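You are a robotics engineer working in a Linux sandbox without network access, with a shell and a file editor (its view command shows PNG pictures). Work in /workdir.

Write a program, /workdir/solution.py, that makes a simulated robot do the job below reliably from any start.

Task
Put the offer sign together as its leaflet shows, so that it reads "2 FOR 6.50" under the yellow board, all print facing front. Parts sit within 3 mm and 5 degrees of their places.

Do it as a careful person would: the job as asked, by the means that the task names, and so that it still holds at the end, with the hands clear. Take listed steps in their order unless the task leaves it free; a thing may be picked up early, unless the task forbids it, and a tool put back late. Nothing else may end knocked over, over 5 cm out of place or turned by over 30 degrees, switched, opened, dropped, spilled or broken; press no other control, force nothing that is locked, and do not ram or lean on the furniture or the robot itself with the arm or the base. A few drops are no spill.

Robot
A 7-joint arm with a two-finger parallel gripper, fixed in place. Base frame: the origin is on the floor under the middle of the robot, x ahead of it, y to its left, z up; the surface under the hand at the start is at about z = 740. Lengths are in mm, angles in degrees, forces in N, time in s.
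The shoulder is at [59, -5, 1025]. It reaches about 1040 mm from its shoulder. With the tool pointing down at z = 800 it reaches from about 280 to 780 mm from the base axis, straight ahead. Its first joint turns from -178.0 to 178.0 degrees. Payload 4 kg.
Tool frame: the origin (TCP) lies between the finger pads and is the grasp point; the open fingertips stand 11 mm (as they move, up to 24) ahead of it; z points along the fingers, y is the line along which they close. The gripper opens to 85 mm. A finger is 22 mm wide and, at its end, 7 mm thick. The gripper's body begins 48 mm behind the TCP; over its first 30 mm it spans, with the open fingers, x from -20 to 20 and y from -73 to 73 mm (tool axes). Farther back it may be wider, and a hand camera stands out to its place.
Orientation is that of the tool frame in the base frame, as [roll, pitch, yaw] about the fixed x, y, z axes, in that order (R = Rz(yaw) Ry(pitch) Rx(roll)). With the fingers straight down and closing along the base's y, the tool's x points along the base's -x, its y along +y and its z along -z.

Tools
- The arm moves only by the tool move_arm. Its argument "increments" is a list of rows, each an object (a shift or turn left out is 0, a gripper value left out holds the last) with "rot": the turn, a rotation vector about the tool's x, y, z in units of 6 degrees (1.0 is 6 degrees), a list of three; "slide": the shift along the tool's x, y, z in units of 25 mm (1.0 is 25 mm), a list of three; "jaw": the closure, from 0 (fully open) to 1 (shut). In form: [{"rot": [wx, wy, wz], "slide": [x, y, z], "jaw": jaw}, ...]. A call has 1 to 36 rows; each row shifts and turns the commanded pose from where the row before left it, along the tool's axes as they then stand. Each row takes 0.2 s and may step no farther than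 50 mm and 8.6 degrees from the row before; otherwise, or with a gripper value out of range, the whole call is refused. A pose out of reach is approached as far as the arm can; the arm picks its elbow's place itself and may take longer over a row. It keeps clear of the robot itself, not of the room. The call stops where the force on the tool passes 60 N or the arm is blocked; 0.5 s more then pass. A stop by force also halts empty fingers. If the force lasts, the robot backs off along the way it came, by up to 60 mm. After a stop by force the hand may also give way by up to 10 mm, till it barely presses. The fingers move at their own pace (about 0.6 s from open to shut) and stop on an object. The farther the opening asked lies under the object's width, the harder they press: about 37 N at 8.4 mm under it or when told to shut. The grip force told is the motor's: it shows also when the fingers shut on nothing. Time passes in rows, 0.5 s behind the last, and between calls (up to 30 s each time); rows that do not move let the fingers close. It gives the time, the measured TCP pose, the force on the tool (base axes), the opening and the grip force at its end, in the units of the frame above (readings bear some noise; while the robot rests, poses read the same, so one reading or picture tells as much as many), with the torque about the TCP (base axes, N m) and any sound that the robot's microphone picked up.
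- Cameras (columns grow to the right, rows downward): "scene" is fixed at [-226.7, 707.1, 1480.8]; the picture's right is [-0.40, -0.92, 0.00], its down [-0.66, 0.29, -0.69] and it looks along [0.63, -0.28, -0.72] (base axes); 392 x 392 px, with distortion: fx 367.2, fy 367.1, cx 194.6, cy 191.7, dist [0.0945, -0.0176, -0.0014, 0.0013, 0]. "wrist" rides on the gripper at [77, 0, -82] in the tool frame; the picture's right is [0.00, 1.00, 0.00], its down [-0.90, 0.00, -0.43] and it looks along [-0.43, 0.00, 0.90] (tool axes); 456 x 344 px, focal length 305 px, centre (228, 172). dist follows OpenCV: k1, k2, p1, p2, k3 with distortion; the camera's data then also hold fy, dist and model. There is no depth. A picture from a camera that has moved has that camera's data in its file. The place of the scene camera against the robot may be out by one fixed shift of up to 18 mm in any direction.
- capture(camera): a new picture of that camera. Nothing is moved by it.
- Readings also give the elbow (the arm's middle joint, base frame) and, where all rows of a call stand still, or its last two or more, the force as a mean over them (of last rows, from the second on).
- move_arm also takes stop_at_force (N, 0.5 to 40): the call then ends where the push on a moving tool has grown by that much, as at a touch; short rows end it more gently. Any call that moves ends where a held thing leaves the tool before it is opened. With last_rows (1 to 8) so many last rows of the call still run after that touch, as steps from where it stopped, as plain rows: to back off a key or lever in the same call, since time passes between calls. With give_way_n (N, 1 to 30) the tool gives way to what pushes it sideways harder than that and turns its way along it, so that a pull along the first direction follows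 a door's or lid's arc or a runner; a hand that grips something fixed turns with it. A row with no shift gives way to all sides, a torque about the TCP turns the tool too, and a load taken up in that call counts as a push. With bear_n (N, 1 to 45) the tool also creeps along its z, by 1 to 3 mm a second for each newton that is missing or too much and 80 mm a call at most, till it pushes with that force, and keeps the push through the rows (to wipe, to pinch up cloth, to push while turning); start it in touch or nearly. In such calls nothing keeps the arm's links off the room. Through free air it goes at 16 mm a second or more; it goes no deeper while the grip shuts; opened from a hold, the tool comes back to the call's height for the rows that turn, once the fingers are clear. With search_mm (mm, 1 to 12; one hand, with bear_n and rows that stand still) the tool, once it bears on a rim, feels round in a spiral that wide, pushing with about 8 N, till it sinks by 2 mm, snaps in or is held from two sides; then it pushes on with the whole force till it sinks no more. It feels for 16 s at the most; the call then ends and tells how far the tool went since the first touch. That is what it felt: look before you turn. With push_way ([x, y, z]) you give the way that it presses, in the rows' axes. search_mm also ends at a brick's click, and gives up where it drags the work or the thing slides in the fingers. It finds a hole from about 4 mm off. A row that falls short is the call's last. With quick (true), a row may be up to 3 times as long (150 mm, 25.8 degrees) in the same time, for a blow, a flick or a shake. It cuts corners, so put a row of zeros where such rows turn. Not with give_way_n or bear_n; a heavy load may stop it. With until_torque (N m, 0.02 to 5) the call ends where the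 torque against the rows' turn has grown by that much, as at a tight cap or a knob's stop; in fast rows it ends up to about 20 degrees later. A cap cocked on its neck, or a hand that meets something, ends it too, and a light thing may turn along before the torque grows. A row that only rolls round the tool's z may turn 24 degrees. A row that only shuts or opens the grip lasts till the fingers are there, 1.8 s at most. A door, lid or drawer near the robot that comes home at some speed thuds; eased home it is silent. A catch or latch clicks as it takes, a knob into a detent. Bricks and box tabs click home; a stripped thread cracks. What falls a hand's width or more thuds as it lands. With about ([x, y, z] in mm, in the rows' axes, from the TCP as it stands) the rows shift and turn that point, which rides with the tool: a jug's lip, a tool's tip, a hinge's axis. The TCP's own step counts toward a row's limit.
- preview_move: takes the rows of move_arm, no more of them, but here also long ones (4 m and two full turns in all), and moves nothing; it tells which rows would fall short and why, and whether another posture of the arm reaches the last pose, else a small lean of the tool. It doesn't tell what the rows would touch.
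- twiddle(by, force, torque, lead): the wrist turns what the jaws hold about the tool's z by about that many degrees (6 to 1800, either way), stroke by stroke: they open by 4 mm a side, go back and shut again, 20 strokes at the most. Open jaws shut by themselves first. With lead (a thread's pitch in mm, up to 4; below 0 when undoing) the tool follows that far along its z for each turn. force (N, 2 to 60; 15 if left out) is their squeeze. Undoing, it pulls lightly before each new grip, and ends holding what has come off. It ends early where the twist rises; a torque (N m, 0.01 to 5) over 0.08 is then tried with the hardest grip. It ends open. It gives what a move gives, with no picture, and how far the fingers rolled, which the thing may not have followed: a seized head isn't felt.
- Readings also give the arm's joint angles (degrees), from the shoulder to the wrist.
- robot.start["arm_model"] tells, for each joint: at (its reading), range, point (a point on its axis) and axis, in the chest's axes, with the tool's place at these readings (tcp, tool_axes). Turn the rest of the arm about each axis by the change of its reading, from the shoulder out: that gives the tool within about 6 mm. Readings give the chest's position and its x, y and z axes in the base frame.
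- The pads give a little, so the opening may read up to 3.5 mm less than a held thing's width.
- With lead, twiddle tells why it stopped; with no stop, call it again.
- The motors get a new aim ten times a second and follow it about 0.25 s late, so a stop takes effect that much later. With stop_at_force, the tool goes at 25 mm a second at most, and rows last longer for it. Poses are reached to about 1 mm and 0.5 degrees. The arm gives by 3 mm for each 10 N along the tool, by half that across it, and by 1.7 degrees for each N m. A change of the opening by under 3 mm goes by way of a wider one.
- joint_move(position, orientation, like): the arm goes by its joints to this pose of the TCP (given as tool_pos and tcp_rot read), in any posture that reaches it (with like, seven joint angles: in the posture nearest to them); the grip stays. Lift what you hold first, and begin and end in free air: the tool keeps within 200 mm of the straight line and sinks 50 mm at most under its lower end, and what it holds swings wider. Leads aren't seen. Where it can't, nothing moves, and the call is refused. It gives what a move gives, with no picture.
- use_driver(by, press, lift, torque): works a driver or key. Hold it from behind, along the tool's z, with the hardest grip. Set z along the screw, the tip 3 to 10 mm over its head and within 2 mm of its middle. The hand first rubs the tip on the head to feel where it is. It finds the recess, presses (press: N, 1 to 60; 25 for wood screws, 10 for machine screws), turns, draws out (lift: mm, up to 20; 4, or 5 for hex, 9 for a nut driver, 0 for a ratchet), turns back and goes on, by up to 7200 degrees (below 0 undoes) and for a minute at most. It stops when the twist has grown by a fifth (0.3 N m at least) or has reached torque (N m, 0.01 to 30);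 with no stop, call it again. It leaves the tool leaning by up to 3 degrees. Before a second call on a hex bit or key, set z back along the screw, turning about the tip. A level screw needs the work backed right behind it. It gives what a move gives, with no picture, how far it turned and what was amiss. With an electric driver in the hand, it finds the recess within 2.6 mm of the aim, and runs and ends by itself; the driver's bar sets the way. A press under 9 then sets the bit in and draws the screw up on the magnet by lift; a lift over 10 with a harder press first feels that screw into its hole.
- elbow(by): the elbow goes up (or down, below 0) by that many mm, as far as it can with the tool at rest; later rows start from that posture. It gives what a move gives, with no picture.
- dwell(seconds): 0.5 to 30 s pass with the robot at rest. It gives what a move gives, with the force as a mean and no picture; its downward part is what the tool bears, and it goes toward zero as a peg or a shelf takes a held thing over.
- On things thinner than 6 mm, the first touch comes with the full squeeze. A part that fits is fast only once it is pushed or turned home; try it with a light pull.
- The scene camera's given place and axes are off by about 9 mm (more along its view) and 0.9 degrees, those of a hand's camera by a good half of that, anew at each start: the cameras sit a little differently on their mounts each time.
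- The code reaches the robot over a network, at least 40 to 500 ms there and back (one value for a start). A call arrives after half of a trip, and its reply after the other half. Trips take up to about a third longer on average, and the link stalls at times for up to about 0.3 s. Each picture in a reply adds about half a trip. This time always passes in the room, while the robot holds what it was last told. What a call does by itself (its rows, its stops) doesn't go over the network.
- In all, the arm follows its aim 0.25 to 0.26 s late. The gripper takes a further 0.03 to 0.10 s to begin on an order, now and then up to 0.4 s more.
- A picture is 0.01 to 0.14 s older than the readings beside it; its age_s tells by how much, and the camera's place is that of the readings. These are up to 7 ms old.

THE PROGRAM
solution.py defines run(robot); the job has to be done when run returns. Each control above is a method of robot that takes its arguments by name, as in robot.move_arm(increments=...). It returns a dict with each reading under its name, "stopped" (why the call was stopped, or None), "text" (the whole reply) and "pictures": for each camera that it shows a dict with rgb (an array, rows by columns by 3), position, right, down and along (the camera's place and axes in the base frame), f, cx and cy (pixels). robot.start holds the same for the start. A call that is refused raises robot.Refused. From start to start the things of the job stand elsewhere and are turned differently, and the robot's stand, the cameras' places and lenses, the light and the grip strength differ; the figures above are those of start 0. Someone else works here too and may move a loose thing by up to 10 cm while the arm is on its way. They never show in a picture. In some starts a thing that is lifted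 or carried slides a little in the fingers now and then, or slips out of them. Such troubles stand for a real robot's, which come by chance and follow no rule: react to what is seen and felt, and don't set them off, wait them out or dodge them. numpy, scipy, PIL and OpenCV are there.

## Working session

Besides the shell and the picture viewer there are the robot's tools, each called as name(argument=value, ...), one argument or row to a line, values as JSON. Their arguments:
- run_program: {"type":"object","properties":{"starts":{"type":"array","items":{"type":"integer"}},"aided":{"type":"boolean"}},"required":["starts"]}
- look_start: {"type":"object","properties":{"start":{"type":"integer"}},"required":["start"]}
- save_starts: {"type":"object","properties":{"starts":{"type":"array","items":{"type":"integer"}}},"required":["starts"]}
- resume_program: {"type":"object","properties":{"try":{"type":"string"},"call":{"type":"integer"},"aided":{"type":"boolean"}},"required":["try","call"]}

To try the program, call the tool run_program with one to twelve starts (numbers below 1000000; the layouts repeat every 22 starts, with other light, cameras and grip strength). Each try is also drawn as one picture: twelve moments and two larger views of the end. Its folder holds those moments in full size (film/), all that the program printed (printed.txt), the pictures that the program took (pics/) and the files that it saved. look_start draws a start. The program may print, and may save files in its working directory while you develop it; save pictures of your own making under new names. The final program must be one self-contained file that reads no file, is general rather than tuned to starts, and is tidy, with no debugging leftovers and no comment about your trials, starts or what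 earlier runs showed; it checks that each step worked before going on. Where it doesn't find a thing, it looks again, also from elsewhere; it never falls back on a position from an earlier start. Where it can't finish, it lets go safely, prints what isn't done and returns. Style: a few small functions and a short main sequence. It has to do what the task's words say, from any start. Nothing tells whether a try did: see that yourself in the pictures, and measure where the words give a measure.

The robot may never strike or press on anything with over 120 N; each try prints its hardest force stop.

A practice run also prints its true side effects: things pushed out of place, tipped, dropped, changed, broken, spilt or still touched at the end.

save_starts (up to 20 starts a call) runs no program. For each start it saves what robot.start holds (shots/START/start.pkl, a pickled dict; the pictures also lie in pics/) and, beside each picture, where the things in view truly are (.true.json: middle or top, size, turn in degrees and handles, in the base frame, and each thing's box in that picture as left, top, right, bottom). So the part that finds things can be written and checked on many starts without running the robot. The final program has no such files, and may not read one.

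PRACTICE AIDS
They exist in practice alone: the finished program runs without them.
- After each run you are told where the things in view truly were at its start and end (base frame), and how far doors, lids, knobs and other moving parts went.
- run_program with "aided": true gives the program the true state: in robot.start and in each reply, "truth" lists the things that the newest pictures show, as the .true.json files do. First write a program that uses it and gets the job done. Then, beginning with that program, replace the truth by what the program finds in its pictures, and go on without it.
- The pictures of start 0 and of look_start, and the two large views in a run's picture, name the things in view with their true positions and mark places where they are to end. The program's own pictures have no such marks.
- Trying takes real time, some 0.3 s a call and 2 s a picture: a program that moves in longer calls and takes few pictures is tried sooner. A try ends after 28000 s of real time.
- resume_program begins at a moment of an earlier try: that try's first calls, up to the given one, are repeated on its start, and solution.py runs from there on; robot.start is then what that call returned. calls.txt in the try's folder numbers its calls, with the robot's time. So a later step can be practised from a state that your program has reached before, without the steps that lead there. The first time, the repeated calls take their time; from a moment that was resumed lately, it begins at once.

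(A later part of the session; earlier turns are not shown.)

```bash
cd /workdir; cat build.sh; cat src/1_geometry.py src/2_vision.py
```

```text
#!/bin/bash
cd /workdir; cat src/[0-9]_*.py > solution.py
[ "$1" = final ] || { cat dev/dbg.py >> solution.py; echo "$1" >> solution.py; }
python3 -c "import solution" && wc -l solution.py
"""Put the offer sign together: "2 FOR 6.50", end piece, two posts, yellow board.

Things are found by fitting their known shapes to the hand camera's pictures. Each part is
measured again in the hand, lowered into its joint under a force stop, and checked in place.
Poses are 4 x 4 matrices in the base frame; lengths are in mm, angles in degrees.
"""
from collections import namedtuple
from dataclasses import dataclass, replace
from functools import cached_property, lru_cache, partial
from itertools import combinations, product

import cv2
import numpy as np
from numpy.linalg import inv, norm
from scipy.ndimage import maximum_filter
from scipy.spatial.transform import Rotation

TABLE = 740.0
OPEN = 85.0


class Trouble(Exception):
    """A step went wrong: look at the table again and retry."""


# ---------------------------------------------------------------- geometry

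def pose(shift=(0, 0, 0), turn=(0, 0, 0)):
    T = np.eye(4)
    T[:3, :3] = Rotation.from_rotvec(turn, degrees=True).as_matrix()
    T[:3, 3] = shift
    return T


def spin(yaw):
    return pose(turn=(0, 0, yaw))


def up(height):
    return pose((0, 0, height))


def apply(T, points):
    return np.asarray(points, float) @ T[:3, :3].T + T[:3, 3]


def turn_of(T):
    return Rotation.from_matrix(T[:3, :3]).as_rotvec(degrees=True)


def bearing(v):
    return np.degrees(np.arctan2(v[1], v[0]))


def wrap(angle):
    return (angle + 180) % 360 - 180


def unit(v):
    return v / norm(v)


def ramp(x, zero, one):
    return np.clip((x - zero) / (one - zero), 0, 1)


def nudges(frame, span, steps):
    """A grid of motions: shifts along and turns about the frame's axes, up to span each way."""
    steps = np.int32(np.greater(span, 0) * steps)
    grid = np.array(list(product(*[np.arange(-n, n + 1) * s / max(n, 1) for s, n in zip(span, steps)])))
    moves = np.tile(np.eye(4), (len(grid), 1, 1))
    moves[:, :3, :3] = Rotation.from_rotvec(grid[:, 3:], degrees=True).as_matrix()
    moves[:, :3, 3] = grid[:, :3]
    return frame @ moves @ inv(frame)


# A solid is convex and has eight corners: four below, four above.
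FACES = np.array([(0, 1, 2, 3), (4, 5, 6, 7), (0, 1, 5, 4), (1, 2, 6, 5), (2, 3, 7, 6), (3, 0, 4, 7)])


def rect(x0, x1, y0, y1):
    return [(x0, y0), (x1, y0), (x1, y1), (x0, y1)]


def prism(outline, z0, z1, top=None):
    return np.array([(x, y, z0) for x, y in outline] + [(x, y, z1) for x, y in top or outline], float)


def box(x0, x1, y0, y1, z0, z1):
    return prism(rect(x0, x1, y0, y1), z0, z1)


def both(solid):
    return [solid, solid * (1, -1, 1)]


def planes(solids):
    corners = solids[:, FACES]
    middle = corners.mean(2)
    normal = np.cross(corners[:, :, 2] - corners[:, :, 0], corners[:, :, 3] - corners[:, :, 1])
    outward = np.sign(((middle - solids.mean(1)[:, None]) * normal).sum(-1))
    normal *= (outward / norm(normal, axis=-1))[..., None]
    return normal, (normal * middle).sum(-1)


def heights(points, solids):
    """How far each point lies outside each face of each solid: faces x solids x points."""
    normal, offset = planes(solids)
    return normal.transpose(1, 0, 2) @ points.T - offset.T[..., None]


def distance(points, solids):
    return heights(points, solids).max(0).min(0)


def hidden(points, eye, solids):
    """Whether a solid lies between the eye and each point."""
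    h = heights(np.vstack([points, eye]), solids) + 0.05
    a, b = h[..., :-1], h[..., -1:]
    crossing = a / np.where(abs(a - b) < 1e-9, 1e-9, a - b)
    enter = np.where(a > 0, np.where(b > 0, 2, crossing), 0).max(0)
    leave = np.where((b > 0) & (a <= 0), crossing, 1).min(0)
    return (enter < leave).any(0)


class Shape:
    """A union of solids, with points spaced along its outer edges."""

    def __init__(self, name, colours, solids, step=2.5):
        self.name, self.colours, self.solids, self.step = name, colours.split(), np.array(solids), step
        low, high = self.solids.min((0, 1)), self.solids.max((0, 1))
        self.centre, self.size = (low + high) / 2, high - low
        rows = []
        for corners, normal in zip(self.solids, planes(self.solids)[0]):
            for i, j in combinations(range(6), 2):
                shared = sorted(set(FACES[i]) & set(FACES[j]))
                if shared:
                    a, b = corners[shared]
                    count = max(1, round(norm(b - a) / step))
                    rows += [(a + (b - a) * (k + 0.5) / count, unit(b - a), normal[i], normal[j])
                             for k in range(count)]
        point, along, n1, n2 = np.array(rows).transpose(1, 0, 2)
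        outer = np.minimum(distance(point + 0.1 * n1 - 0.05 * n2, self.solids),
                           distance(point + 0.1 * n2 - 0.05 * n1, self.solids)) > 0
        self.points, self.along = point[outer], along[outer]

    @cached_property
    def cloud(self):
        """Points scattered in and closely around the shape."""
        random = np.random.default_rng(0)
        points = random.choice(self.points, 400)
        points[:100] = (points[:100] + points[100:200]) / 2
        return points + random.normal(0, 2 + self.size.max() / 30, points.shape)


# ---------------------------------------------------------------- the kit
# In a part's own axes x runs along the sign to the right, -y is its front and z is up.

def tongue(x):
    return [prism([(x - 5.2, -5.5), (x, -3.4), (x, 3.4), (x - 5.2, 5.5)], 3, 47)]


def lips(x, z0, z1):
    return both(prism([(x - 5.5, 6.5), (x, 3.9), (x, 11), (x - 5.5, 11)], z0, z1))


def socket(x0, x1, middle, z0, z1):
    return [box(x0, middle - 5.35, -11, 11, z0, z1), box(middle + 5.35, x1, -11, 11, z0, z1),
            *both(box(middle - 5.35, middle + 5.35, 5.35, 11, z0, z1))]


def block(length):
    half = length / 2
    return Shape("block", "red", [box(-half, half - 5.5, -11, 11, 0, 50), *tongue(-half), *lips(half, 0, 50)])


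def fingertip(opening):
    return np.sqrt(57 ** 2 - (opening / 2 - 6) ** 2) - 33


@lru_cache(None)
def hand_shape(opening):
    """Fingers, links, wrist and camera in the tool frame."""
    half, tip = opening / 2, fingertip(opening)
    return Shape("hand", "black", [
        *both(box(-11.5, 11.5, half, half + 8, tip - 38, tip)),
        *both(prism(rect(-20, 20, half + 1, half + 33), tip - 50, tip - 16, rect(-14, 14, half + 4, half + 17))),
        *both(prism(rect(-20, 20, 0, 60 + half * 0.3), -78, tip - 50, rect(-20, 20, half * 0.7, half + 33))),
        box(-45, 45, -45, 45, -340, -78), box(50, 112, -25, 25, -125, -68)], 8)


FIGURE, POINTED, WORD = block(34), block(44), block(58)
BLOCKS = (FIGURE, POINTED, WORD)
SHAPE_OF = {"2": FIGURE, "5": FIGURE, "0": FIGURE, "3": FIGURE, "6.": POINTED, "8.": POINTED, "FOR": WORD}
END = Shape("end piece", "black", socket(-13.9, 13.8, 1.9, 0, 50) + tongue(-13.9) + [box(-5, 9, -7, 7, 0, 18)])
DOVETAILED = (*BLOCKS, END)
TOWER = Shape("tower", "black", socket(-14, 8.5, -2, 0, 50) + lips(14, 0, 50))
PLATE = Shape("foot", "black red", [box(-138.8, 138.8, -36, 36, 0, 12), *both(box(-138.8, 138.8, 12, 36, 12, 17)),
                                    box(131, 138.8, -12, 12, 12, 17), box(-138.8, -131, -12, 12, 12, 17)], 3)
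TENON = 9.8
POST = Shape("post", "white", [prism(rect(-4, 4, -4, 4), 0, 3, rect(-4.9, 4.9, -4.9, 4.9)),
                               box(-4.9, 4.9, -4.9, 4.9, 3, 30), box(-7, 7, -7, 7, 30, 42),
                               box(-7, 0, -7, 7, 42, 105), *both(box(0, 7, 1.85, 7, 42, 100)),
                               *both(prism(rect(0, 7, 1.85, 7), 100, 105, rect(0, 7, 3.9, 7)))], 1.8)
BOARD = Shape("board", "yellow", [box(-117.5, 117.5, -1.5, 1.5, 0, 78)], 3)
RACK = Shape("rack", "wood", [box(-45, 45, -25, 25, 0, 30)], 3)
STAND = Shape("stand", "wood yellow", [box(-80, 80, -30, 30, 0, 22)], 4)
LEAFLET = Shape("leaflet", "white", [prism(rect(-210, 210, -96.5, -90), 0, 265, rect(-210, 210, 90, 96.5))], 7)
DOWN = pose(turn=(180, 0, 0))
SQUARE_TURNS = [pose(turn=turn) for turn in Rotation.create_group("O").as_rotvec(degrees=True)]


@dataclass(eq=False)
class Thing:
    shape: Shape
    T: np.ndarray
    score: float = 0.0
    text: str = None

    @property
    def solids(self):
        return apply(self.T, self.shape.solids)

    @property
    def points(self):
        return apply(self.T, self.shape.points)

    @property
    def centre(self):
        return apply(self.T, self.shape.centre)

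    @property
    def height(self):
        return self.solids[..., 2].min() - TABLE

    @property
    def upright(self):
        return self.T[2, 2] > 0.9

    def moved(self, motion):
        return replace(self, T=motion @ self.T)

    def turned(self, turn):
        """The thing turned about its own centre, in its own axes."""
        return replace(self, T=self.T @ pose(self.shape.centre) @ turn @ pose(-self.shape.centre))


def joined(shape, *parts):
    return Shape(shape.name, " ".join(shape.colours), np.vstack([shape.solids] + [p.solids for p in parts]),
                 shape.step)


def on_table(shape, spot, turn):
    thing = Thing(shape, turn)
    return thing.moved(pose((*(spot[:2] - thing.centre[:2]), -thing.height)))


def hand_at(T, opening=OPEN):
    return Thing(hand_shape(round(min(opening, OPEN))), T)


TOWER_ON_FOOT = Thing(TOWER, pose((-116.9, 0, 12)))
BOARD_IN_STAND = Thing(BOARD, up(6))
POSTS_IN_RACK = [Thing(POST, pose((x, 0, 6), (0, 0, -90))) for x in (-26, 26)]
FOOT, FULL_STAND = joined(PLATE, TOWER_ON_FOOT), joined(STAND, BOARD_IN_STAND)

# ---------------------------------------------------------------- seeing

CAMERA = pose((77, 0, -81.6), (0, -25.5, 0)) @ spin(90)
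SURE, CERTAIN = 0.48, 0.62
Edges = namedtuple("Edges", "points pixels normals lengths")


def blur(image, sigma):
    return cv2.GaussianBlur(np.float32(image), (0, 0), sigma)


def leading(things, count):
    return sorted(things, key=lambda thing: -thing.score)[:count]


def best(things):
    return leading(things, 1)[0]


def flat(shift, turn):
    return shift, shift, 0, 0, 0, turn


def sample(image, pixels):
    return np.concatenate([cv2.remap(image, rows, None, cv2.INTER_LINEAR, borderMode=cv2.BORDER_REPLICATE)
                           for rows in np.array_split(np.float32(pixels), len(pixels) // 30000 + 1)])


class View:
    """A picture of the hand camera. mount is the camera's error on its mount."""

    def __init__(self, picture, opening, mount):
        self.image, self.mount = blur(picture["rgb"], 0.6), mount
        self.focal, self.middle = picture["f"], np.array([picture["cx"], picture["cy"]]) - 0.5
        axes = np.column_stack([picture["right"], picture["down"], picture["along"]])
        self.given = pose(picture["position"], turn_of(axes))
        self.tool = self.given @ inv(CAMERA)
        self.fingers = apply(self.tool, hand_shape(round(opening)).solids[:6])

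    @property
    def eye(self):
        return (self.given @ self.mount)[:3, 3]

    def project(self, points):
        p = apply(inv(self.given @ self.mount), points)
        return self.focal * p[..., :2] / np.maximum(p[..., 2:], 1) + self.middle

    def project_moved(self, moves, points):
        return self.project(points @ moves[:, :3, :3].transpose(0, 2, 1) + moves[:, None, :3, 3])

    def point_at(self, pixel, z):
        ray = (self.given @ self.mount)[:3, :3] @ np.append((pixel - self.middle) / self.focal, 1)
        return self.eye + ray * (z - self.eye[2]) / min(ray[2], -0.01)

    def cover(self, solids):
        """Mask of the pixels that these solids cover, slightly widened."""
        mask = np.zeros(self.image.shape[:2], np.uint8)
        for corners in self.project(solids):
            cv2.fillConvexPoly(mask, cv2.convexHull(np.int32(np.round(corners))), 1)
        return np.float32(cv2.dilate(mask, np.ones((5, 5))))

    @cached_property
    def free(self):
        free = 1 - self.cover(self.fingers)
        free[[0, -1]] = free[:, [0, -1]] = 0
        return free

    @cached_property
    def masks(self):
        """How much each pixel looks like each material, judged against the table's own colour."""
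        r, g, b = np.log(self.image + 8).transpose(2, 0, 1)
        beige = (abs(r - g - 0.1) < 0.17) & (abs(b - g + 0.25) < 0.19) & (g > np.percentile(g, 35))
        red, blue, light = (c - np.median(c[beige] if beige.any() else c) for c in (r - g, b - g, g))
        masks = {
            "red": ramp(red, 0.15, 0.4) * ramp(blue, -0.25, 0),
            "black": ramp(3 * blue - light, 0.5, 0.9) * ramp(light, -0.05, -0.25) * ramp(abs(red), 0.35, 0.22),
            "wood": ramp(red - blue, 0.06, 0.2) * ramp(red, 0.45, 0.35) * ramp(blue, -0.6, -0.4),
            "yellow": ramp(blue, -0.3, -0.6),
            "white": ramp(blue - red, 0.07, 0.17) * ramp(light, -0.8, -0.5),
            "table": ramp(abs(red) + abs(blue), 0.17, 0.08) * ramp(light, -1.1, -0.7)}
        return {name: np.float32(mask) * self.free for name, mask in masks.items()}

    @cached_property
    def edge_field(self):
        """Edge strength, as a vector at twice the angle of the edge's normal."""
        image = np.log(blur(self.image, 0.8) + 25)
        gy, gx = np.gradient(image, axis=(0, 1))
        xx, yy, xy = (gx * gx).sum(2), (gy * gy).sum(2), (gx * gy).sum(2)
        return blur(np.dstack([xx - yy, 2 * xy]) / (xx + yy + 0.05 ** 2)[..., None], 0.7)

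    def edges(self, thing, others=()):
        """The thing's edge points that this picture should show."""
        shape = thing.shape
        points = apply(thing.T, shape.points)
        pixels = self.project(points)
        along = self.project(apply(thing.T, shape.points + shape.along)) - pixels
        scale = norm(along, axis=1)
        seen = ((pixels > 4) & (pixels < np.array(self.image.shape[1::-1]) - 5)).all(1)
        seen &= scale * norm(points - self.eye, axis=1) > 0.2 * self.focal
        solids = np.concatenate([thing.solids, self.fingers] + [other.solids for other in others])
        seen[seen] = ~hidden(points[seen], self.eye, solids)
        in_shadow = points[:, 2] < TABLE + 1
        lengths = scale * shape.step * np.where(in_shadow, 0.4, 1)
        return Edges(shape.points[seen], pixels[seen],
                     along[seen, ::-1] * (-1, 1) / scale[seen, None], lengths[seen])

    def nearest_steps(self, edges, reach):
        """For each edge point: how far along its normal the picture has a step, and how clear it is."""
        if not len(edges.points):
            return np.zeros(0), np.zeros(0)
        offsets = np.arange(-reach - 1.5, reach + 1.6, 0.5)
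        across = edges.pixels[:, None] + offsets[:, None] * edges.normals[:, None]
        along = edges.normals[:, None, ::-1] * (-1, 1)
        colour = sum(sample(self.image, across + k * along) for k in (-1.5, -0.5, 0.5, 1.5)) / 4
        slope = norm(colour[:, 4:] + colour[:, 3:-1] - colour[:, 1:-3] - colour[:, :-4], axis=2) / 3
        left, mid, right, offsets = slope[:, :-2], slope[:, 1:-1], slope[:, 2:], offsets[3:-3]
        merit = ((mid >= left) & (mid > right)) * mid / (mid + 15) * np.exp(-(offsets / reach) ** 2)
        best = np.arange(len(merit)), merit.argmax(1)
        left, mid, right, found = left[best], mid[best], right[best], merit[best] > 0
        fine = found * 0.25 * (right - left) / np.maximum(2 * mid - left - right, 1e-3)
        return offsets[best[1]] + fine, found * mid ** 2 / (mid ** 2 + 16)

    def support(self, thing, others=()):
        """The share of the thing's expected edges that the picture bears out."""
        edges = self.edges(thing, others)
        offset, clearness = self.nearest_steps(edges, 2)
        return edges.lengths @ (clearness * np.exp(-offset ** 2)) / (edges.lengths.sum() + 15)


def fit(thing, views, frame, sigma, others=(), reaches=(3, 2, 2), mount_sigma=(0,) * 6):
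    """Move the thing (and the camera's mount) till its edges lie on those in the pictures."""
    sigma = np.diag(np.r_[sigma, mount_sigma])
    sigma = sigma[sigma.any(1)]
    mount, x, eye = views[0].mount, np.zeros(len(sigma)), np.eye(len(sigma))

    def placed(x):
        change = x @ sigma
        for view in views:
            view.mount = mount @ pose(change[6:9], change[9:])
        return thing.moved(frame @ pose(change[:3], change[3:6]) @ inv(frame))

    def across(x):
        T = placed(x).T
        return np.concatenate([(view.project(apply(T, e.points)) * e.normals).sum(1)
                               for view, e in zip(views, edges)])

    for reach in reaches:
        edges = [view.edges(placed(x), others) for view in views]
        offset, weight = np.hstack([view.nearest_steps(e, reach) for view, e in zip(views, edges)])
        weight *= np.concatenate([e.lengths for e in edges]) / 3
        slopes = (np.array([across(x + 0.01 * d) for d in eye]) - across(x)) / 0.01
        step = np.zeros(len(x))
        for scale in reach * np.array([0.7, 0.4, 0.25, 0.25]):
            weighted = slopes * weight / (1 + ((step @ slopes - offset) / scale) ** 2)
            step = np.linalg.solve(weighted @ slopes.T + eye, weighted @ offset - x)
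        x = x + step
    result = placed(x)
    result.score = min(view.support(result, others) for view in views)
    return result


def match_edges(view, thing, span, others, frame):
    """Move the thing, within span, to where its edges best meet those of the picture."""
    edges = view.edges(thing, others)
    if len(edges.points) < 10:
        return replace(thing, score=0.0)
    points, (nx, ny) = apply(thing.T, edges.points), edges.normals.T
    swing = np.radians(norm(points - frame[:3, 3], axis=1).mean())
    pixels = np.repeat([1, swing], 3) * span * view.focal / norm(points - view.eye, axis=1).mean()
    moves = nudges(frame, span, np.round(pixels / 2))
    strength = sample(view.edge_field, view.project_moved(moves, points))
    merit = (strength * np.c_[nx * nx - ny * ny, 2 * nx * ny]).sum(2) @ edges.lengths / edges.lengths.sum()
    return replace(thing.moved(moves[merit.argmax()]), score=merit.max())


def track(view, thing, span, others=(), frame=None):
    """Measure the thing's pose, which lies within span of where it is thought to be."""
    frame = pose(thing.centre) if frame is None else frame
    return best(fit(start, [view], frame, span, others)
                for start in (thing, match_edges(view, thing, span, others, frame)))


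def colour_mask(view, shape, others):
    """+1 where the picture has the shape's colours, -1 where it has not, 0 where something hides it."""
    mask = np.minimum(sum(view.masks[colour] for colour in shape.colours), 1)
    if shape in (*BLOCKS, BOARD):
        outlines, _ = cv2.findContours(np.uint8(mask > 0.5), cv2.RETR_EXTERNAL, cv2.CHAIN_APPROX_NONE)
        filled = cv2.drawContours(np.zeros_like(mask), outlines, -1, 1, cv2.FILLED)
        mask = np.maximum(mask, cv2.erode(filled, np.ones((3, 3))))
    return np.float32((2 * mask - 1) * view.free * np.prod([1 - view.cover(t.solids) for t in others], axis=0))


def match_outline(masks, thing, span, steps=2):
    """Move the thing, within span, to where its outline best holds each view's colour mask."""
    cloud, moves, merit = apply(thing.T, thing.shape.cloud), nudges(pose(thing.centre), span, steps), 0
    for view, mask in masks.items():
        inside = hidden(2 * cloud - view.eye, view.eye, thing.solids)
        weights = np.where(inside, 0.5 / max(inside.sum(), 1), -0.5 / max((~inside).sum(), 1))
        merit += sample(mask, view.project_moved(moves, cloud)) @ weights / len(masks)
    return replace(thing.moved(moves[merit.argmax()]), score=merit.max())


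def explain(view, shapes, pixel, others=()):
    """The shape and pose of a standing thing that best explain the picture around this pixel."""
    masks, guesses, size = {view: colour_mask(view, shapes[0], others)}, [], shapes[0].size.max()
    reach, steps, keep = (size * 0.45 - 10, 7, 2) if size > 80 else (8, 2, 12)
    for shape, yaw in product(shapes, range(0, 180, 15)):
        spot = view.point_at(pixel, TABLE + shape.centre[2])
        guess = match_outline(masks, on_table(shape, spot, spin(yaw)), flat(reach, 0), steps)
        guesses.append(match_outline(masks, guess, flat(reach / 4, 6 * (size > 80))))
    span = flat(7, 400 / size)
    guesses = [match_edges(view, match_outline(masks, guess, flat(reach / 10, 2)).turned(spin(yaw)), span, others,
                           pose(guess.centre)) for guess, yaw in product(leading(guesses, keep), (0, 180))]
    things = [fit(guess, [view], pose(guess.centre), span, others) for guess in leading(guesses, 5)]
    return best(replace(t, score=(t.score + match_outline(masks, t, flat(0, 0)).score) / 2) for t in things)


def settled(thing):
    """The thing resting squarely on the table."""
    axis = abs(thing.T[2, :3]).argmax()
    tilt = np.cross(thing.T[:3, axis], (0, 0, np.sign(thing.T[2, axis])))
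    tilt /= np.sinc(np.arcsin(norm(tilt)) / np.pi)
    return on_table(thing.shape, thing.centre, pose(turn=np.degrees(tilt)) @ thing.T)


def explain_fallen(masks, shape, spot, others):
    """The pose, any way up, of a thing near this spot that best explains several pictures."""
    def refined(guess, reaches):
        thing = fit(guess, views, pose(guess.centre), (5, 5, 5, 8, 8, 8), others, reaches)
        return replace(thing, score=np.mean([view.support(thing, others) for view in views]))

    views, reach = list(masks), shape.size.max() / 3.5
    turns = Rotation.random(400, random_state=0).as_rotvec(degrees=True)
    guesses = [match_outline(masks, Thing(shape, pose(spot, turn) @ pose(-shape.centre)), (reach, reach, 16, 0, 0, 0))
               for turn in turns]
    for share, keep in (1, 40), (0.7, 20), (0.5, 10), (0.3, 6), (0.15, 4):
        span = share * np.repeat([reach / 3, 12], 3)
        guesses = [match_outline(masks, guess, span, 1) for guess in leading(guesses, keep)]
    alike = [turn for turn in SQUARE_TURNS if np.allclose(abs(turn[:3, :3]) @ shape.size, shape.size, atol=14)]
    things = [refined(match_outline(masks, guess.turned(turn), (2, 2, 2, 3, 3, 3), 1), (6, 4, 3, 2))
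              for guess, turn in product([*guesses, settled(guesses[0])], alike)]
    for jolts in np.random.default_rng(0).normal(0, np.repeat([2, 250 / shape.size.max()], 3), (3, 12, 6)):
        starts = [*alike, *[pose(jolt[:3], jolt[3:]) for jolt in jolts]]
        things += [refined(best(things).turned(turn), (3, 3, 2)) for turn in starts]
    return best(things)


def patches(masks, shape, near):
    """Places where the views agree on the shape's colour, the likeliest first."""
    grid = np.mgrid[-360:361:5, -360:361:5, 3:132:8].T + (*near[:2], TABLE)
    votes = np.array([[sample(mask, view.project(level)) for level in grid] for view, mask in masks.items()])
    filled = np.maximum(votes.sum(0) / (abs(votes).sum(0) + 1), 0)
    sigma = np.median(shape.size) / 15
    blobs = np.array([blur(level, sigma) - blur(level, 4 * sigma) for level in filled])
    blobs /= 1 + (norm((grid - near)[..., :2], axis=-1) / 200) ** 2
    peaks = (blobs == maximum_filter(blobs, (21, 13, 13))) & (blobs > 0.08)
    return grid[peaks][np.argsort(-blobs[peaks])]


def detect(view, shapes, others=()):
    """Everything in the picture that might have one of these shapes, apart from the other things."""
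    mask = np.maximum(colour_mask(view, shapes[0], others), 0)
    size = np.sqrt(np.prod(np.sort(shapes[0].size)[1:]))
    sigma = size / 3.5 * view.focal / (view.eye[2] - TABLE)
    blobs = blur(mask, sigma) - 0.8 * blur(mask, 2 * sigma)
    peaks = (blobs == maximum_filter(blobs, int(2 * sigma) + 1)) & (blobs > 0.08)
    peaks &= blur(view.masks["table"], 2.5 * sigma) > 0.25
    pixels = sorted(np.argwhere(peaks), key=lambda p: -blobs[tuple(p)])[:10 if size < 60 else 4]
    return [explain(view, shapes, pixel[::-1], others) for pixel in pixels]


def find_leaflet(views, guess):
    """The leaflet is white paper with bare table in front of it and at both sides."""
    x, y = np.mgrid[-260:261:20, -138:0:12].reshape(2, -1)
    paper = (abs(x) < 210) & (y > -96.5)
    points = np.c_[x, y, paper * (y + 96.5) * 1.42]
    for share in (1, 0.2, 0.05):
        moves = nudges(guess, np.array([240, 150, 0, 0, 0, 35]) * share, 7)
        merit = sum(sample(view.masks["white"] - view.masks["table"],
                           view.project_moved(moves, apply(guess, points))) for view in views)
        guess = moves[(np.clip(merit, -1, 1) @ (paper - paper.mean())).argmax()] @ guess
    return Thing(LEAFLET, guess)


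def find(views, shapes, count, others, heading=(0, 0, 0)):
    """Up to count things of these shapes, each taken from the picture that shows it best."""
    found, guesses = [], [(thing.score + 0.3 * sample(view.free, view.project(thing.points)[None]).mean(), thing)
                          for view in views for thing in detect(view, shapes, others)
                          if thing.score > SURE and thing.T[:3, 0] @ heading >= 0]
    for _, thing in sorted(guesses, key=lambda guess: -guess[0]):
        points = np.vstack([thing.points, (thing.points + thing.centre) / 2])
        if all((distance(points, other.solids) < 0).mean() < 0.03 for other in others + found):
            found.append(thing)
    return found[:count]


def fit_mount(views, foot, others):
    """Fit the foot and the camera's mount together, from pictures that show the whole foot."""
    seen = []
    for view in views:
        view.mount, guess, masks = pose(), foot, {view: colour_mask(view, foot.shape, ())}
        for span in (24, 8):
            guess = match_outline(masks, guess, (span, span, span / 2, 0, 0, span / 8), 3)
        seen.append(track(view, guess, (5, 5, 9, 0, 0, 1.5), others))
    terms = np.vstack([np.c_[np.eye(3)[:, :2], -view.given[:3, :3]] for view in views])
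    answer = np.linalg.lstsq(terms, np.concatenate([t.centre - foot.centre for t in seen]), rcond=None)[0]
    for view in views:
        view.mount = pose(answer[2:])
    foot = on_table(foot.shape, foot.centre[:2] + answer[:2], spin(bearing(sum(t.T[:, 0] for t in seen))))
    return fit(foot, views, foot.T, flat(9, 2), others, (6, 5, 4, 3), (9, 9, 9, 0.6, 0.6, 0.6)), views[0].mount
```

```bash
cd /workdir; cat src/3_print.py src/4_arm.py
```

```text
# The left 30 mm of each block's front, in cells of 3 mm.
PRINTS = dict(zip(("2", "5", "0", "3", "6.", "8.", "FOR"), np.array([".+#".index(c) for c in "".join("""
..++##++.. .++++++++. ...++++... ..++###+.. ...+##+... ..++##++.. ..........
.+######+. .+#######. ..+####+.. .+######+. ..+#####.. .+######.. ..........
.+##++###. .+##+++++. .+###+##+. .+##++###. .+###+##+. .###++##+. ..........
.+#+..+##. .+##...... .+##+.+##. .+#+..+##. .+##..+++. .##+..##+. .####.+###
......+##. .+##++++.. .###..+##. ......+##. .##++++... .+##..##+. +#++++##+#
.....+##+. .+######+. .##+..+##+ ....####+. .######+.. ..######.. +#+..+#+..
....+###+. .+##++###. .##+...##+ ....####+. .#######+. ..######.. +##+++#...
...+##++.. ..++..+##+ .##+...##+ ....++###. .##+..+#+. .+#+++##+. +#++++#..+
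..+##+.... .......##+ .+#+..+##. .++...+##+ .##+..+##. .##+..+##. .#....#+++
.+##+..... .+++...##+ .+#+..+#+. .##+..+##+ .+#+..+#+. .##+..+#+. .+....++++
.++++++++. .++++.+++. .++++++++. .+##++###. .+##++##+. .+##+++#+. ..........
.+++++++++ ..+++++++. ..++++++.. ..++###++. ..+####+.. ..++++++.. ..........
.++++++++. ....+++... ...++++... ...+++++.. ...++++... ...++++... ..........
""".split())]).reshape(13, 7, 10).transpose(1, 0, 2)))


def front_of(view, thing, image, xs, zs):
    """The image as it lies on the thing's front face, seen square on."""
    x, z = np.meshgrid(xs, zs)
    return sample(image, view.project(apply(thing.T, np.dstack([x, 0 * x - thing.shape.size[1] / 2, z]))))


def facing(view, thing):
    return -thing.T[:3, 1] @ unit(view.eye - thing.centre)


def read_block(view, block):
    """The block with its front where the print is, and with its text if that shows."""
    shown = block if facing(view, block) > 0 else block.turned(DOWN)
    if facing(view, shown) < 0.2:
        return block
    left = 2 - block.shape.solids[..., 0].max()
    face = front_of(view, shown, view.image, left + np.arange(0, 30, 0.5), np.arange(43, 4, -0.5))
    ink = cv2.resize(face[..., 1], (10, 13), interpolation=cv2.INTER_AREA)
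    if ink.std() < 0.08 * np.median(face[..., 0]):
        return shown.turned(DOWN)
    likeness, text = max((np.corrcoef(ink.ravel(), cells.ravel())[0, 1], text) for text, cells in PRINTS.items()
                         if SHAPE_OF[text] is block.shape)
    return replace(shown, text=text) if likeness > 0.75 else block


def read_board(view, board, flip):
    """The board, flipped if need be so that its front is where the red print is."""
    shown = board if facing(view, board) > 0 else board.turned(flip)
    face = front_of(view, shown, view.image, np.arange(-80, 80), np.arange(28, 52))
    redness = np.log((face[..., 0] + 8) / (face[..., 1] + 8))
    return shown if np.ptp(np.percentile(redness, (25, 85))) > 0.25 else shown.turned(flip)


# ---------------------------------------------------------------- the arm

UPPER_ARM, FOREARM, HAND, REACH = 421.0, 314.0, 310.0, 729.0


class Arm:
    """Moves the tool to poses. aim is the pose last commanded."""

    def __init__(self, robot):
        start = robot.start
        self.robot, self.reply = robot, start
        self.shoulder = np.array(start["arm_model"]["point"][1]) @ start["chest axes"] + start["chest position"]
        self.aim = self.tool

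    @property
    def tool(self):
        turn = Rotation.from_euler("xyz", self.reply["tcp_rot"], degrees=True)
        return pose(self.reply["tool_pos"], turn.as_rotvec(degrees=True))

    @property
    def opening(self):
        return float(np.clip(self.reply["gripper_width"], 0, OPEN))

    def wrist(self, T):
        return apply(T, (0, 0, -HAND)) - self.shoulder

    def posture(self, T):
        """With the elbow up: how far it stands out, and the forearm's direction."""
        wrist = self.wrist(T)
        span = min(norm(wrist), REACH)
        along = (UPPER_ARM ** 2 - FOREARM ** 2 + span ** 2) / (2 * span)
        upward = unit((0, 0, wrist @ wrist) - wrist * wrist[2])
        elbow = unit(wrist) * along + upward * np.sqrt(max(UPPER_ARM ** 2 - along ** 2, 0))
        return elbow[:2] @ unit(wrist[:2]), unit(wrist - elbow)

    def last_joint(self, T):
        return bearing(self.posture(T)[1] @ T[:3, :3])

    def reaches(self, T):
        """Whether the pose is within the joints' ranges, with the wrist bent down or sideways."""
        wrist, (elbow, forearm) = self.wrist(T), self.posture(T)
        x, y = unit(wrist[:2])
        bend = T[:3, 2] @ np.c_[(x * forearm[2], y * forearm[2], -forearm[:2] @ (x, y)), (-y, x, 0), forearm]
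        return (norm(wrist) <= REACH and norm(wrist[:2]) > 240 and elbow > 40 and -0.35 < bend[2] < 0.9
                and abs(bearing(bend)) < 125 and abs(self.last_joint(T)) < 167)

    def raised(self, T, z):
        """The pose lifted to that height, and drawn in as far as the arm's reach demands."""
        T = up(max(z - T[2, 3], 0)) @ T
        wrist = self.wrist(T)
        excess = norm(wrist[:2]) - np.sqrt(max(REACH ** 2 - wrist[2] ** 2, 0))
        return pose(-max(excess, 0) * unit(wrist * (1, 1, 0))) @ T

    def between(self, start, goal, step):
        """Poses from start to goal, rolling the way that the last joint allows."""
        def numbers(T, joint):
            roll = bearing((T[0, 0] - T[1, 1], T[1, 0] + T[0, 1]))
            around = bearing(self.wrist(T)) + joint + wrap(self.last_joint(T) - joint)
            return np.r_[T[:3, 3], turn_of(T @ DOWN @ spin(-roll)), around + wrap(roll - around)]

        a, b = numbers(start, self.reply["joint angles"][6]), numbers(goal, 0)
        if abs(wrap(b[6] - a[6])) < 20:
            b[6] = a[6] + wrap(b[6] - a[6])
        count = int(max(norm((b - a)[:3]) / step, norm((b - a)[3:]) / 7)) + 2
        return [pose(n[:3], n[3:6]) @ spin(n[6]) @ DOWN for n in np.linspace(a, b, count)]

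    def move(self, *goals, step=25, **options):
        """Go through the goals. Returns whether the arm got there without a stop."""
        poses = [self.aim]
        for goal in goals:
            if not np.allclose(goal, poses[-1]):
                poses += self.between(poses[-1], goal, step)[1:] + [goal]
        poses += poses[-1:] * 2
        rows = [{"slide": list(D[:3, 3] / 25), "rot": list(turn_of(D) / 6)}
                for D in inv(poses[:-1]) @ poses[1:]]
        for first in range(0, len(rows), 36):
            self.reply = self.robot.move_arm(increments=rows[first:first + 36], **options)
            if self.reply["stopped"] or "out of reach" in self.reply["text"]:
                self.aim = self.tool
                return False
        error = inv(poses[-1]) @ self.tool
        trust = 0 if norm(self.reply["ft_force"]) > 3 else 0.4 if norm(error[:3, 3]) < 1.2 else 0.9
        self.aim = poses[-1] @ pose(trust * error[:3, 3], trust * turn_of(error))
        return True

    def go(self, *goals, **options):
        if not self.move(*goals, **options):
            raise Trouble(f"the arm stopped on its way ({self.reply['stopped'] or 'out of reach'})")

    def raise_elbow(self):
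        if abs(self.reply["joint angles"][2]) > 28:
            self.reply = self.robot.elbow(by=200)
            self.aim = self.tool

    def grip(self, opening):
        self.reply = self.robot.move_arm(increments=[{"jaw": 1 - min(opening, OPEN) / OPEN}, {}, {}])
```

```bash
cd /workdir; cat src/5_bench.py
```

```text
# ---------------------------------------------------------------- the table

class Bench:
    """What is known of the things on the table, and ways of moving and looking among them.

    held lists the part in the hand, posed in the tool frame; left is that part where it left the hand.
    before lists what stood about at the last pick; fresh tells that there was no pick since the survey.
    """

    def __init__(self, robot):
        self.robot, self.arm, self.mount = robot, Arm(robot), pose()
        self.things, self.before, self.views, self.area, self.fresh = [], [], [], [], False
        self.held, self.grasp, self.left = [], None, None
        self.sign, self.seated, self.heading = FOOT, [TOWER_ON_FOOT], np.zeros(3)
        scene = robot.start["pictures"]["scene"]
        eye, along = np.array(scene["position"]), np.array(scene["along"])
        middle = eye + along * (TABLE - eye[2]) / along[2]
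        self.ahead = pose((*self.arm.shoulder[:2], TABLE), (0, 0, bearing(middle - self.arm.shoulder)))

    def all(self, *shapes):
        return [thing for thing in self.things if thing.shape in shapes]

    def the(self, shape):
        if not self.all(shape):
            raise Trouble(f"no {shape.name} is in sight")
        return self.all(shape)[0]

    def update(self, old, *new):
        self.things = [thing for thing in self.things if thing is not old] + list(new)

    def around(self, *things):
        """Whatever else is on the table or in the hand."""
        return [t for t in self.things if t not in things] + [t.moved(self.arm.tool) for t in self.held]

    def near_side(self, thing):
        """The bearing of that long side of the thing which faces the robot."""
        return bearing(thing.T[:, 1] * np.sign(thing.T[:3, 1] @ (self.arm.shoulder - thing.centre)))

    def loaded_hand(self, T):
        return [hand_at(T, self.arm.opening)] + [part.moved(T) for part in self.held]

    def clearance(self, moving, ignore=None):
        """The least gap, up to 40 mm, between the moving things and those on the table."""
        points, solids = np.vstack([t.points for t in moving]), np.vstack([t.solids for t in moving])
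        gaps = [40]
        for thing in self.things:
            near = (abs(apply(inv(thing.T), points) - thing.shape.centre) < thing.shape.size / 2 + 45).all(1)
            if near.any() and thing is not ignore:
                gaps += [distance(points[near], thing.solids).min(), distance(thing.points[::2], solids).min()]
        return min(gaps)

    def travel(self, goal):
        """Up, across and down: above the height of the blocks, and clear of all taller things."""
        arm = self.arm
        arm.raise_elbow()
        for z in np.arange(min(arm.aim[2, 3], goal[2, 3], TABLE + 400), TABLE + 480, 10):
            start, end = arm.raised(arm.aim, z), arm.raised(goal, z)
            if all(min(t.height for t in moving) > 56 and self.clearance(moving) > 20
                   for moving in map(self.loaded_hand, arm.between(start, end, 20))):
                break
        arm.go(start, end, goal)

    def snap(self):
        return View(self.robot.capture(camera="wrist")["pictures"]["wrist"], self.arm.opening, self.mount)

    def look_from(self, T):
        self.travel(T)
        if not self.held and self.arm.opening < OPEN - 3:
            self.arm.grip(OPEN)
        return self.snap()

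    def holding(self):
        """Whether the part is still between the fingers."""
        if self.held and not 0.5 < self.arm.opening / self.grasp.width < 1.6:
            self.left = self.held.pop().moved(self.arm.tool)
        return bool(self.held)

    def measure(self, view, thing, span, frame=None, hiding=()):
        """Update the thing's pose from this picture."""
        seen = track(view, thing, span, [*self.around(thing), *hiding], frame)
        if seen.score < 0.4:
            raise Trouble(f"the {thing.shape.name} is not where it was")
        self.update(thing, seen)
        return seen

    def look_at(self, target, sides, slants=(25, 12, 0), away=230):
        """A picture of the target from the first slant and side that the hand can get to."""
        def effort(T):
            return 3 * np.degrees(np.arccos(min(-T[2, 2], 1))) + 2 * len(self.arm.between(self.arm.aim, T, 50))

        from_robot = [(slant, bearing(self.arm.shoulder - target)) for slant in (10, 25, 40)]
        for slant, side in [*product(slants, sides), *from_robot]:
            eye = pose(target) @ spin(side) @ pose(turn=(0, slant, 0)) @ up(away) @ DOWN
            poses = [eye @ spin(roll) @ pose(turn=(pitch, 0, 0)) @ inv(CAMERA)
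                     for roll, pitch in product(range(0, 360, 15), (-3, 14))]
            for T in sorted(filter(self.arm.reaches, poses), key=effort):
                if T[2, 2] < -0.65 and min(hand_at(T).height, self.clearance([hand_at(T)])) > 25:
                    return self.look_from(T)
        raise Trouble("there is no way to get a close look")

    def overview(self, turn, lean):
        return self.ahead @ spin(turn) @ pose((445, 0, 690)) @ DOWN @ pose(turn=(0, lean, 0)) @ up(HAND)

    def survey(self, shift=0):
        """Look over the table and note where everything stands."""
        stations = zip(range(-48, 49, 12), [27, 7] * 5)
        views = [self.look_from(self.overview(turn + shift, lean)) for turn, lean in stations]
        emptied = any(part and part.shape is BOARD for part in [self.left, *self.held])
        things = find(views, [self.sign], 1, [], self.heading)
        things += find(views, [STAND if emptied else FULL_STAND], 1, things)
        if things:
            behind = pose((*things[-1].centre[:2], TABLE), (0, 0, bearing(things[-1].centre - self.arm.shoulder)))
            things.append(find_leaflet(views, behind @ pose((200, 0, 0), (0, 0, -90))))
        things += find(views, [RACK], 1, things)
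        things += [post.moved(t.T) for t in things if t.shape is RACK and not emptied for post in POSTS_IN_RACK]
        things += find(views, BLOCKS, 7, things)
        if END not in [t.shape for t in self.seated + self.held]:
            things += find(views, [END], 1, things)
        self.views, self.things, self.fresh = views, things, True
        self.area += [t.points[:, :2] for t in things if t.score > CERTAIN]

    def calibrate(self):
        """Find how the camera sits on its mount, from pictures of the foot taken from all sides."""
        foot = self.the(self.sign)
        side, others = bearing(foot.centre - self.arm.shoulder), self.around(foot)
        views = [self.look_at(foot.centre, [side + turn], away=270) for turn in (-135, -45, 45, 135)]
        foot, views[0].mount = max((fit_mount(views, foot.turned(spin(yaw)), others) for yaw in (0, 180)),
                                   key=lambda result: result[0].score)
        views += [self.look_at(TOWER_ON_FOOT.moved(foot.T).centre, [side + turn], away=200) for turn in (90, -90)]
        if fit(foot, views, foot.T, flat(5, 1), others, (5, 4, 3, 2, 2), (5, 5, 5, 0.6, 0.6, 0.6)).score < 0.45:
            raise Trouble("the pictures of the foot do not agree")
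        self.mount, self.heading = views[0].mount, foot.T[:3, 0]
        self.survey()
```

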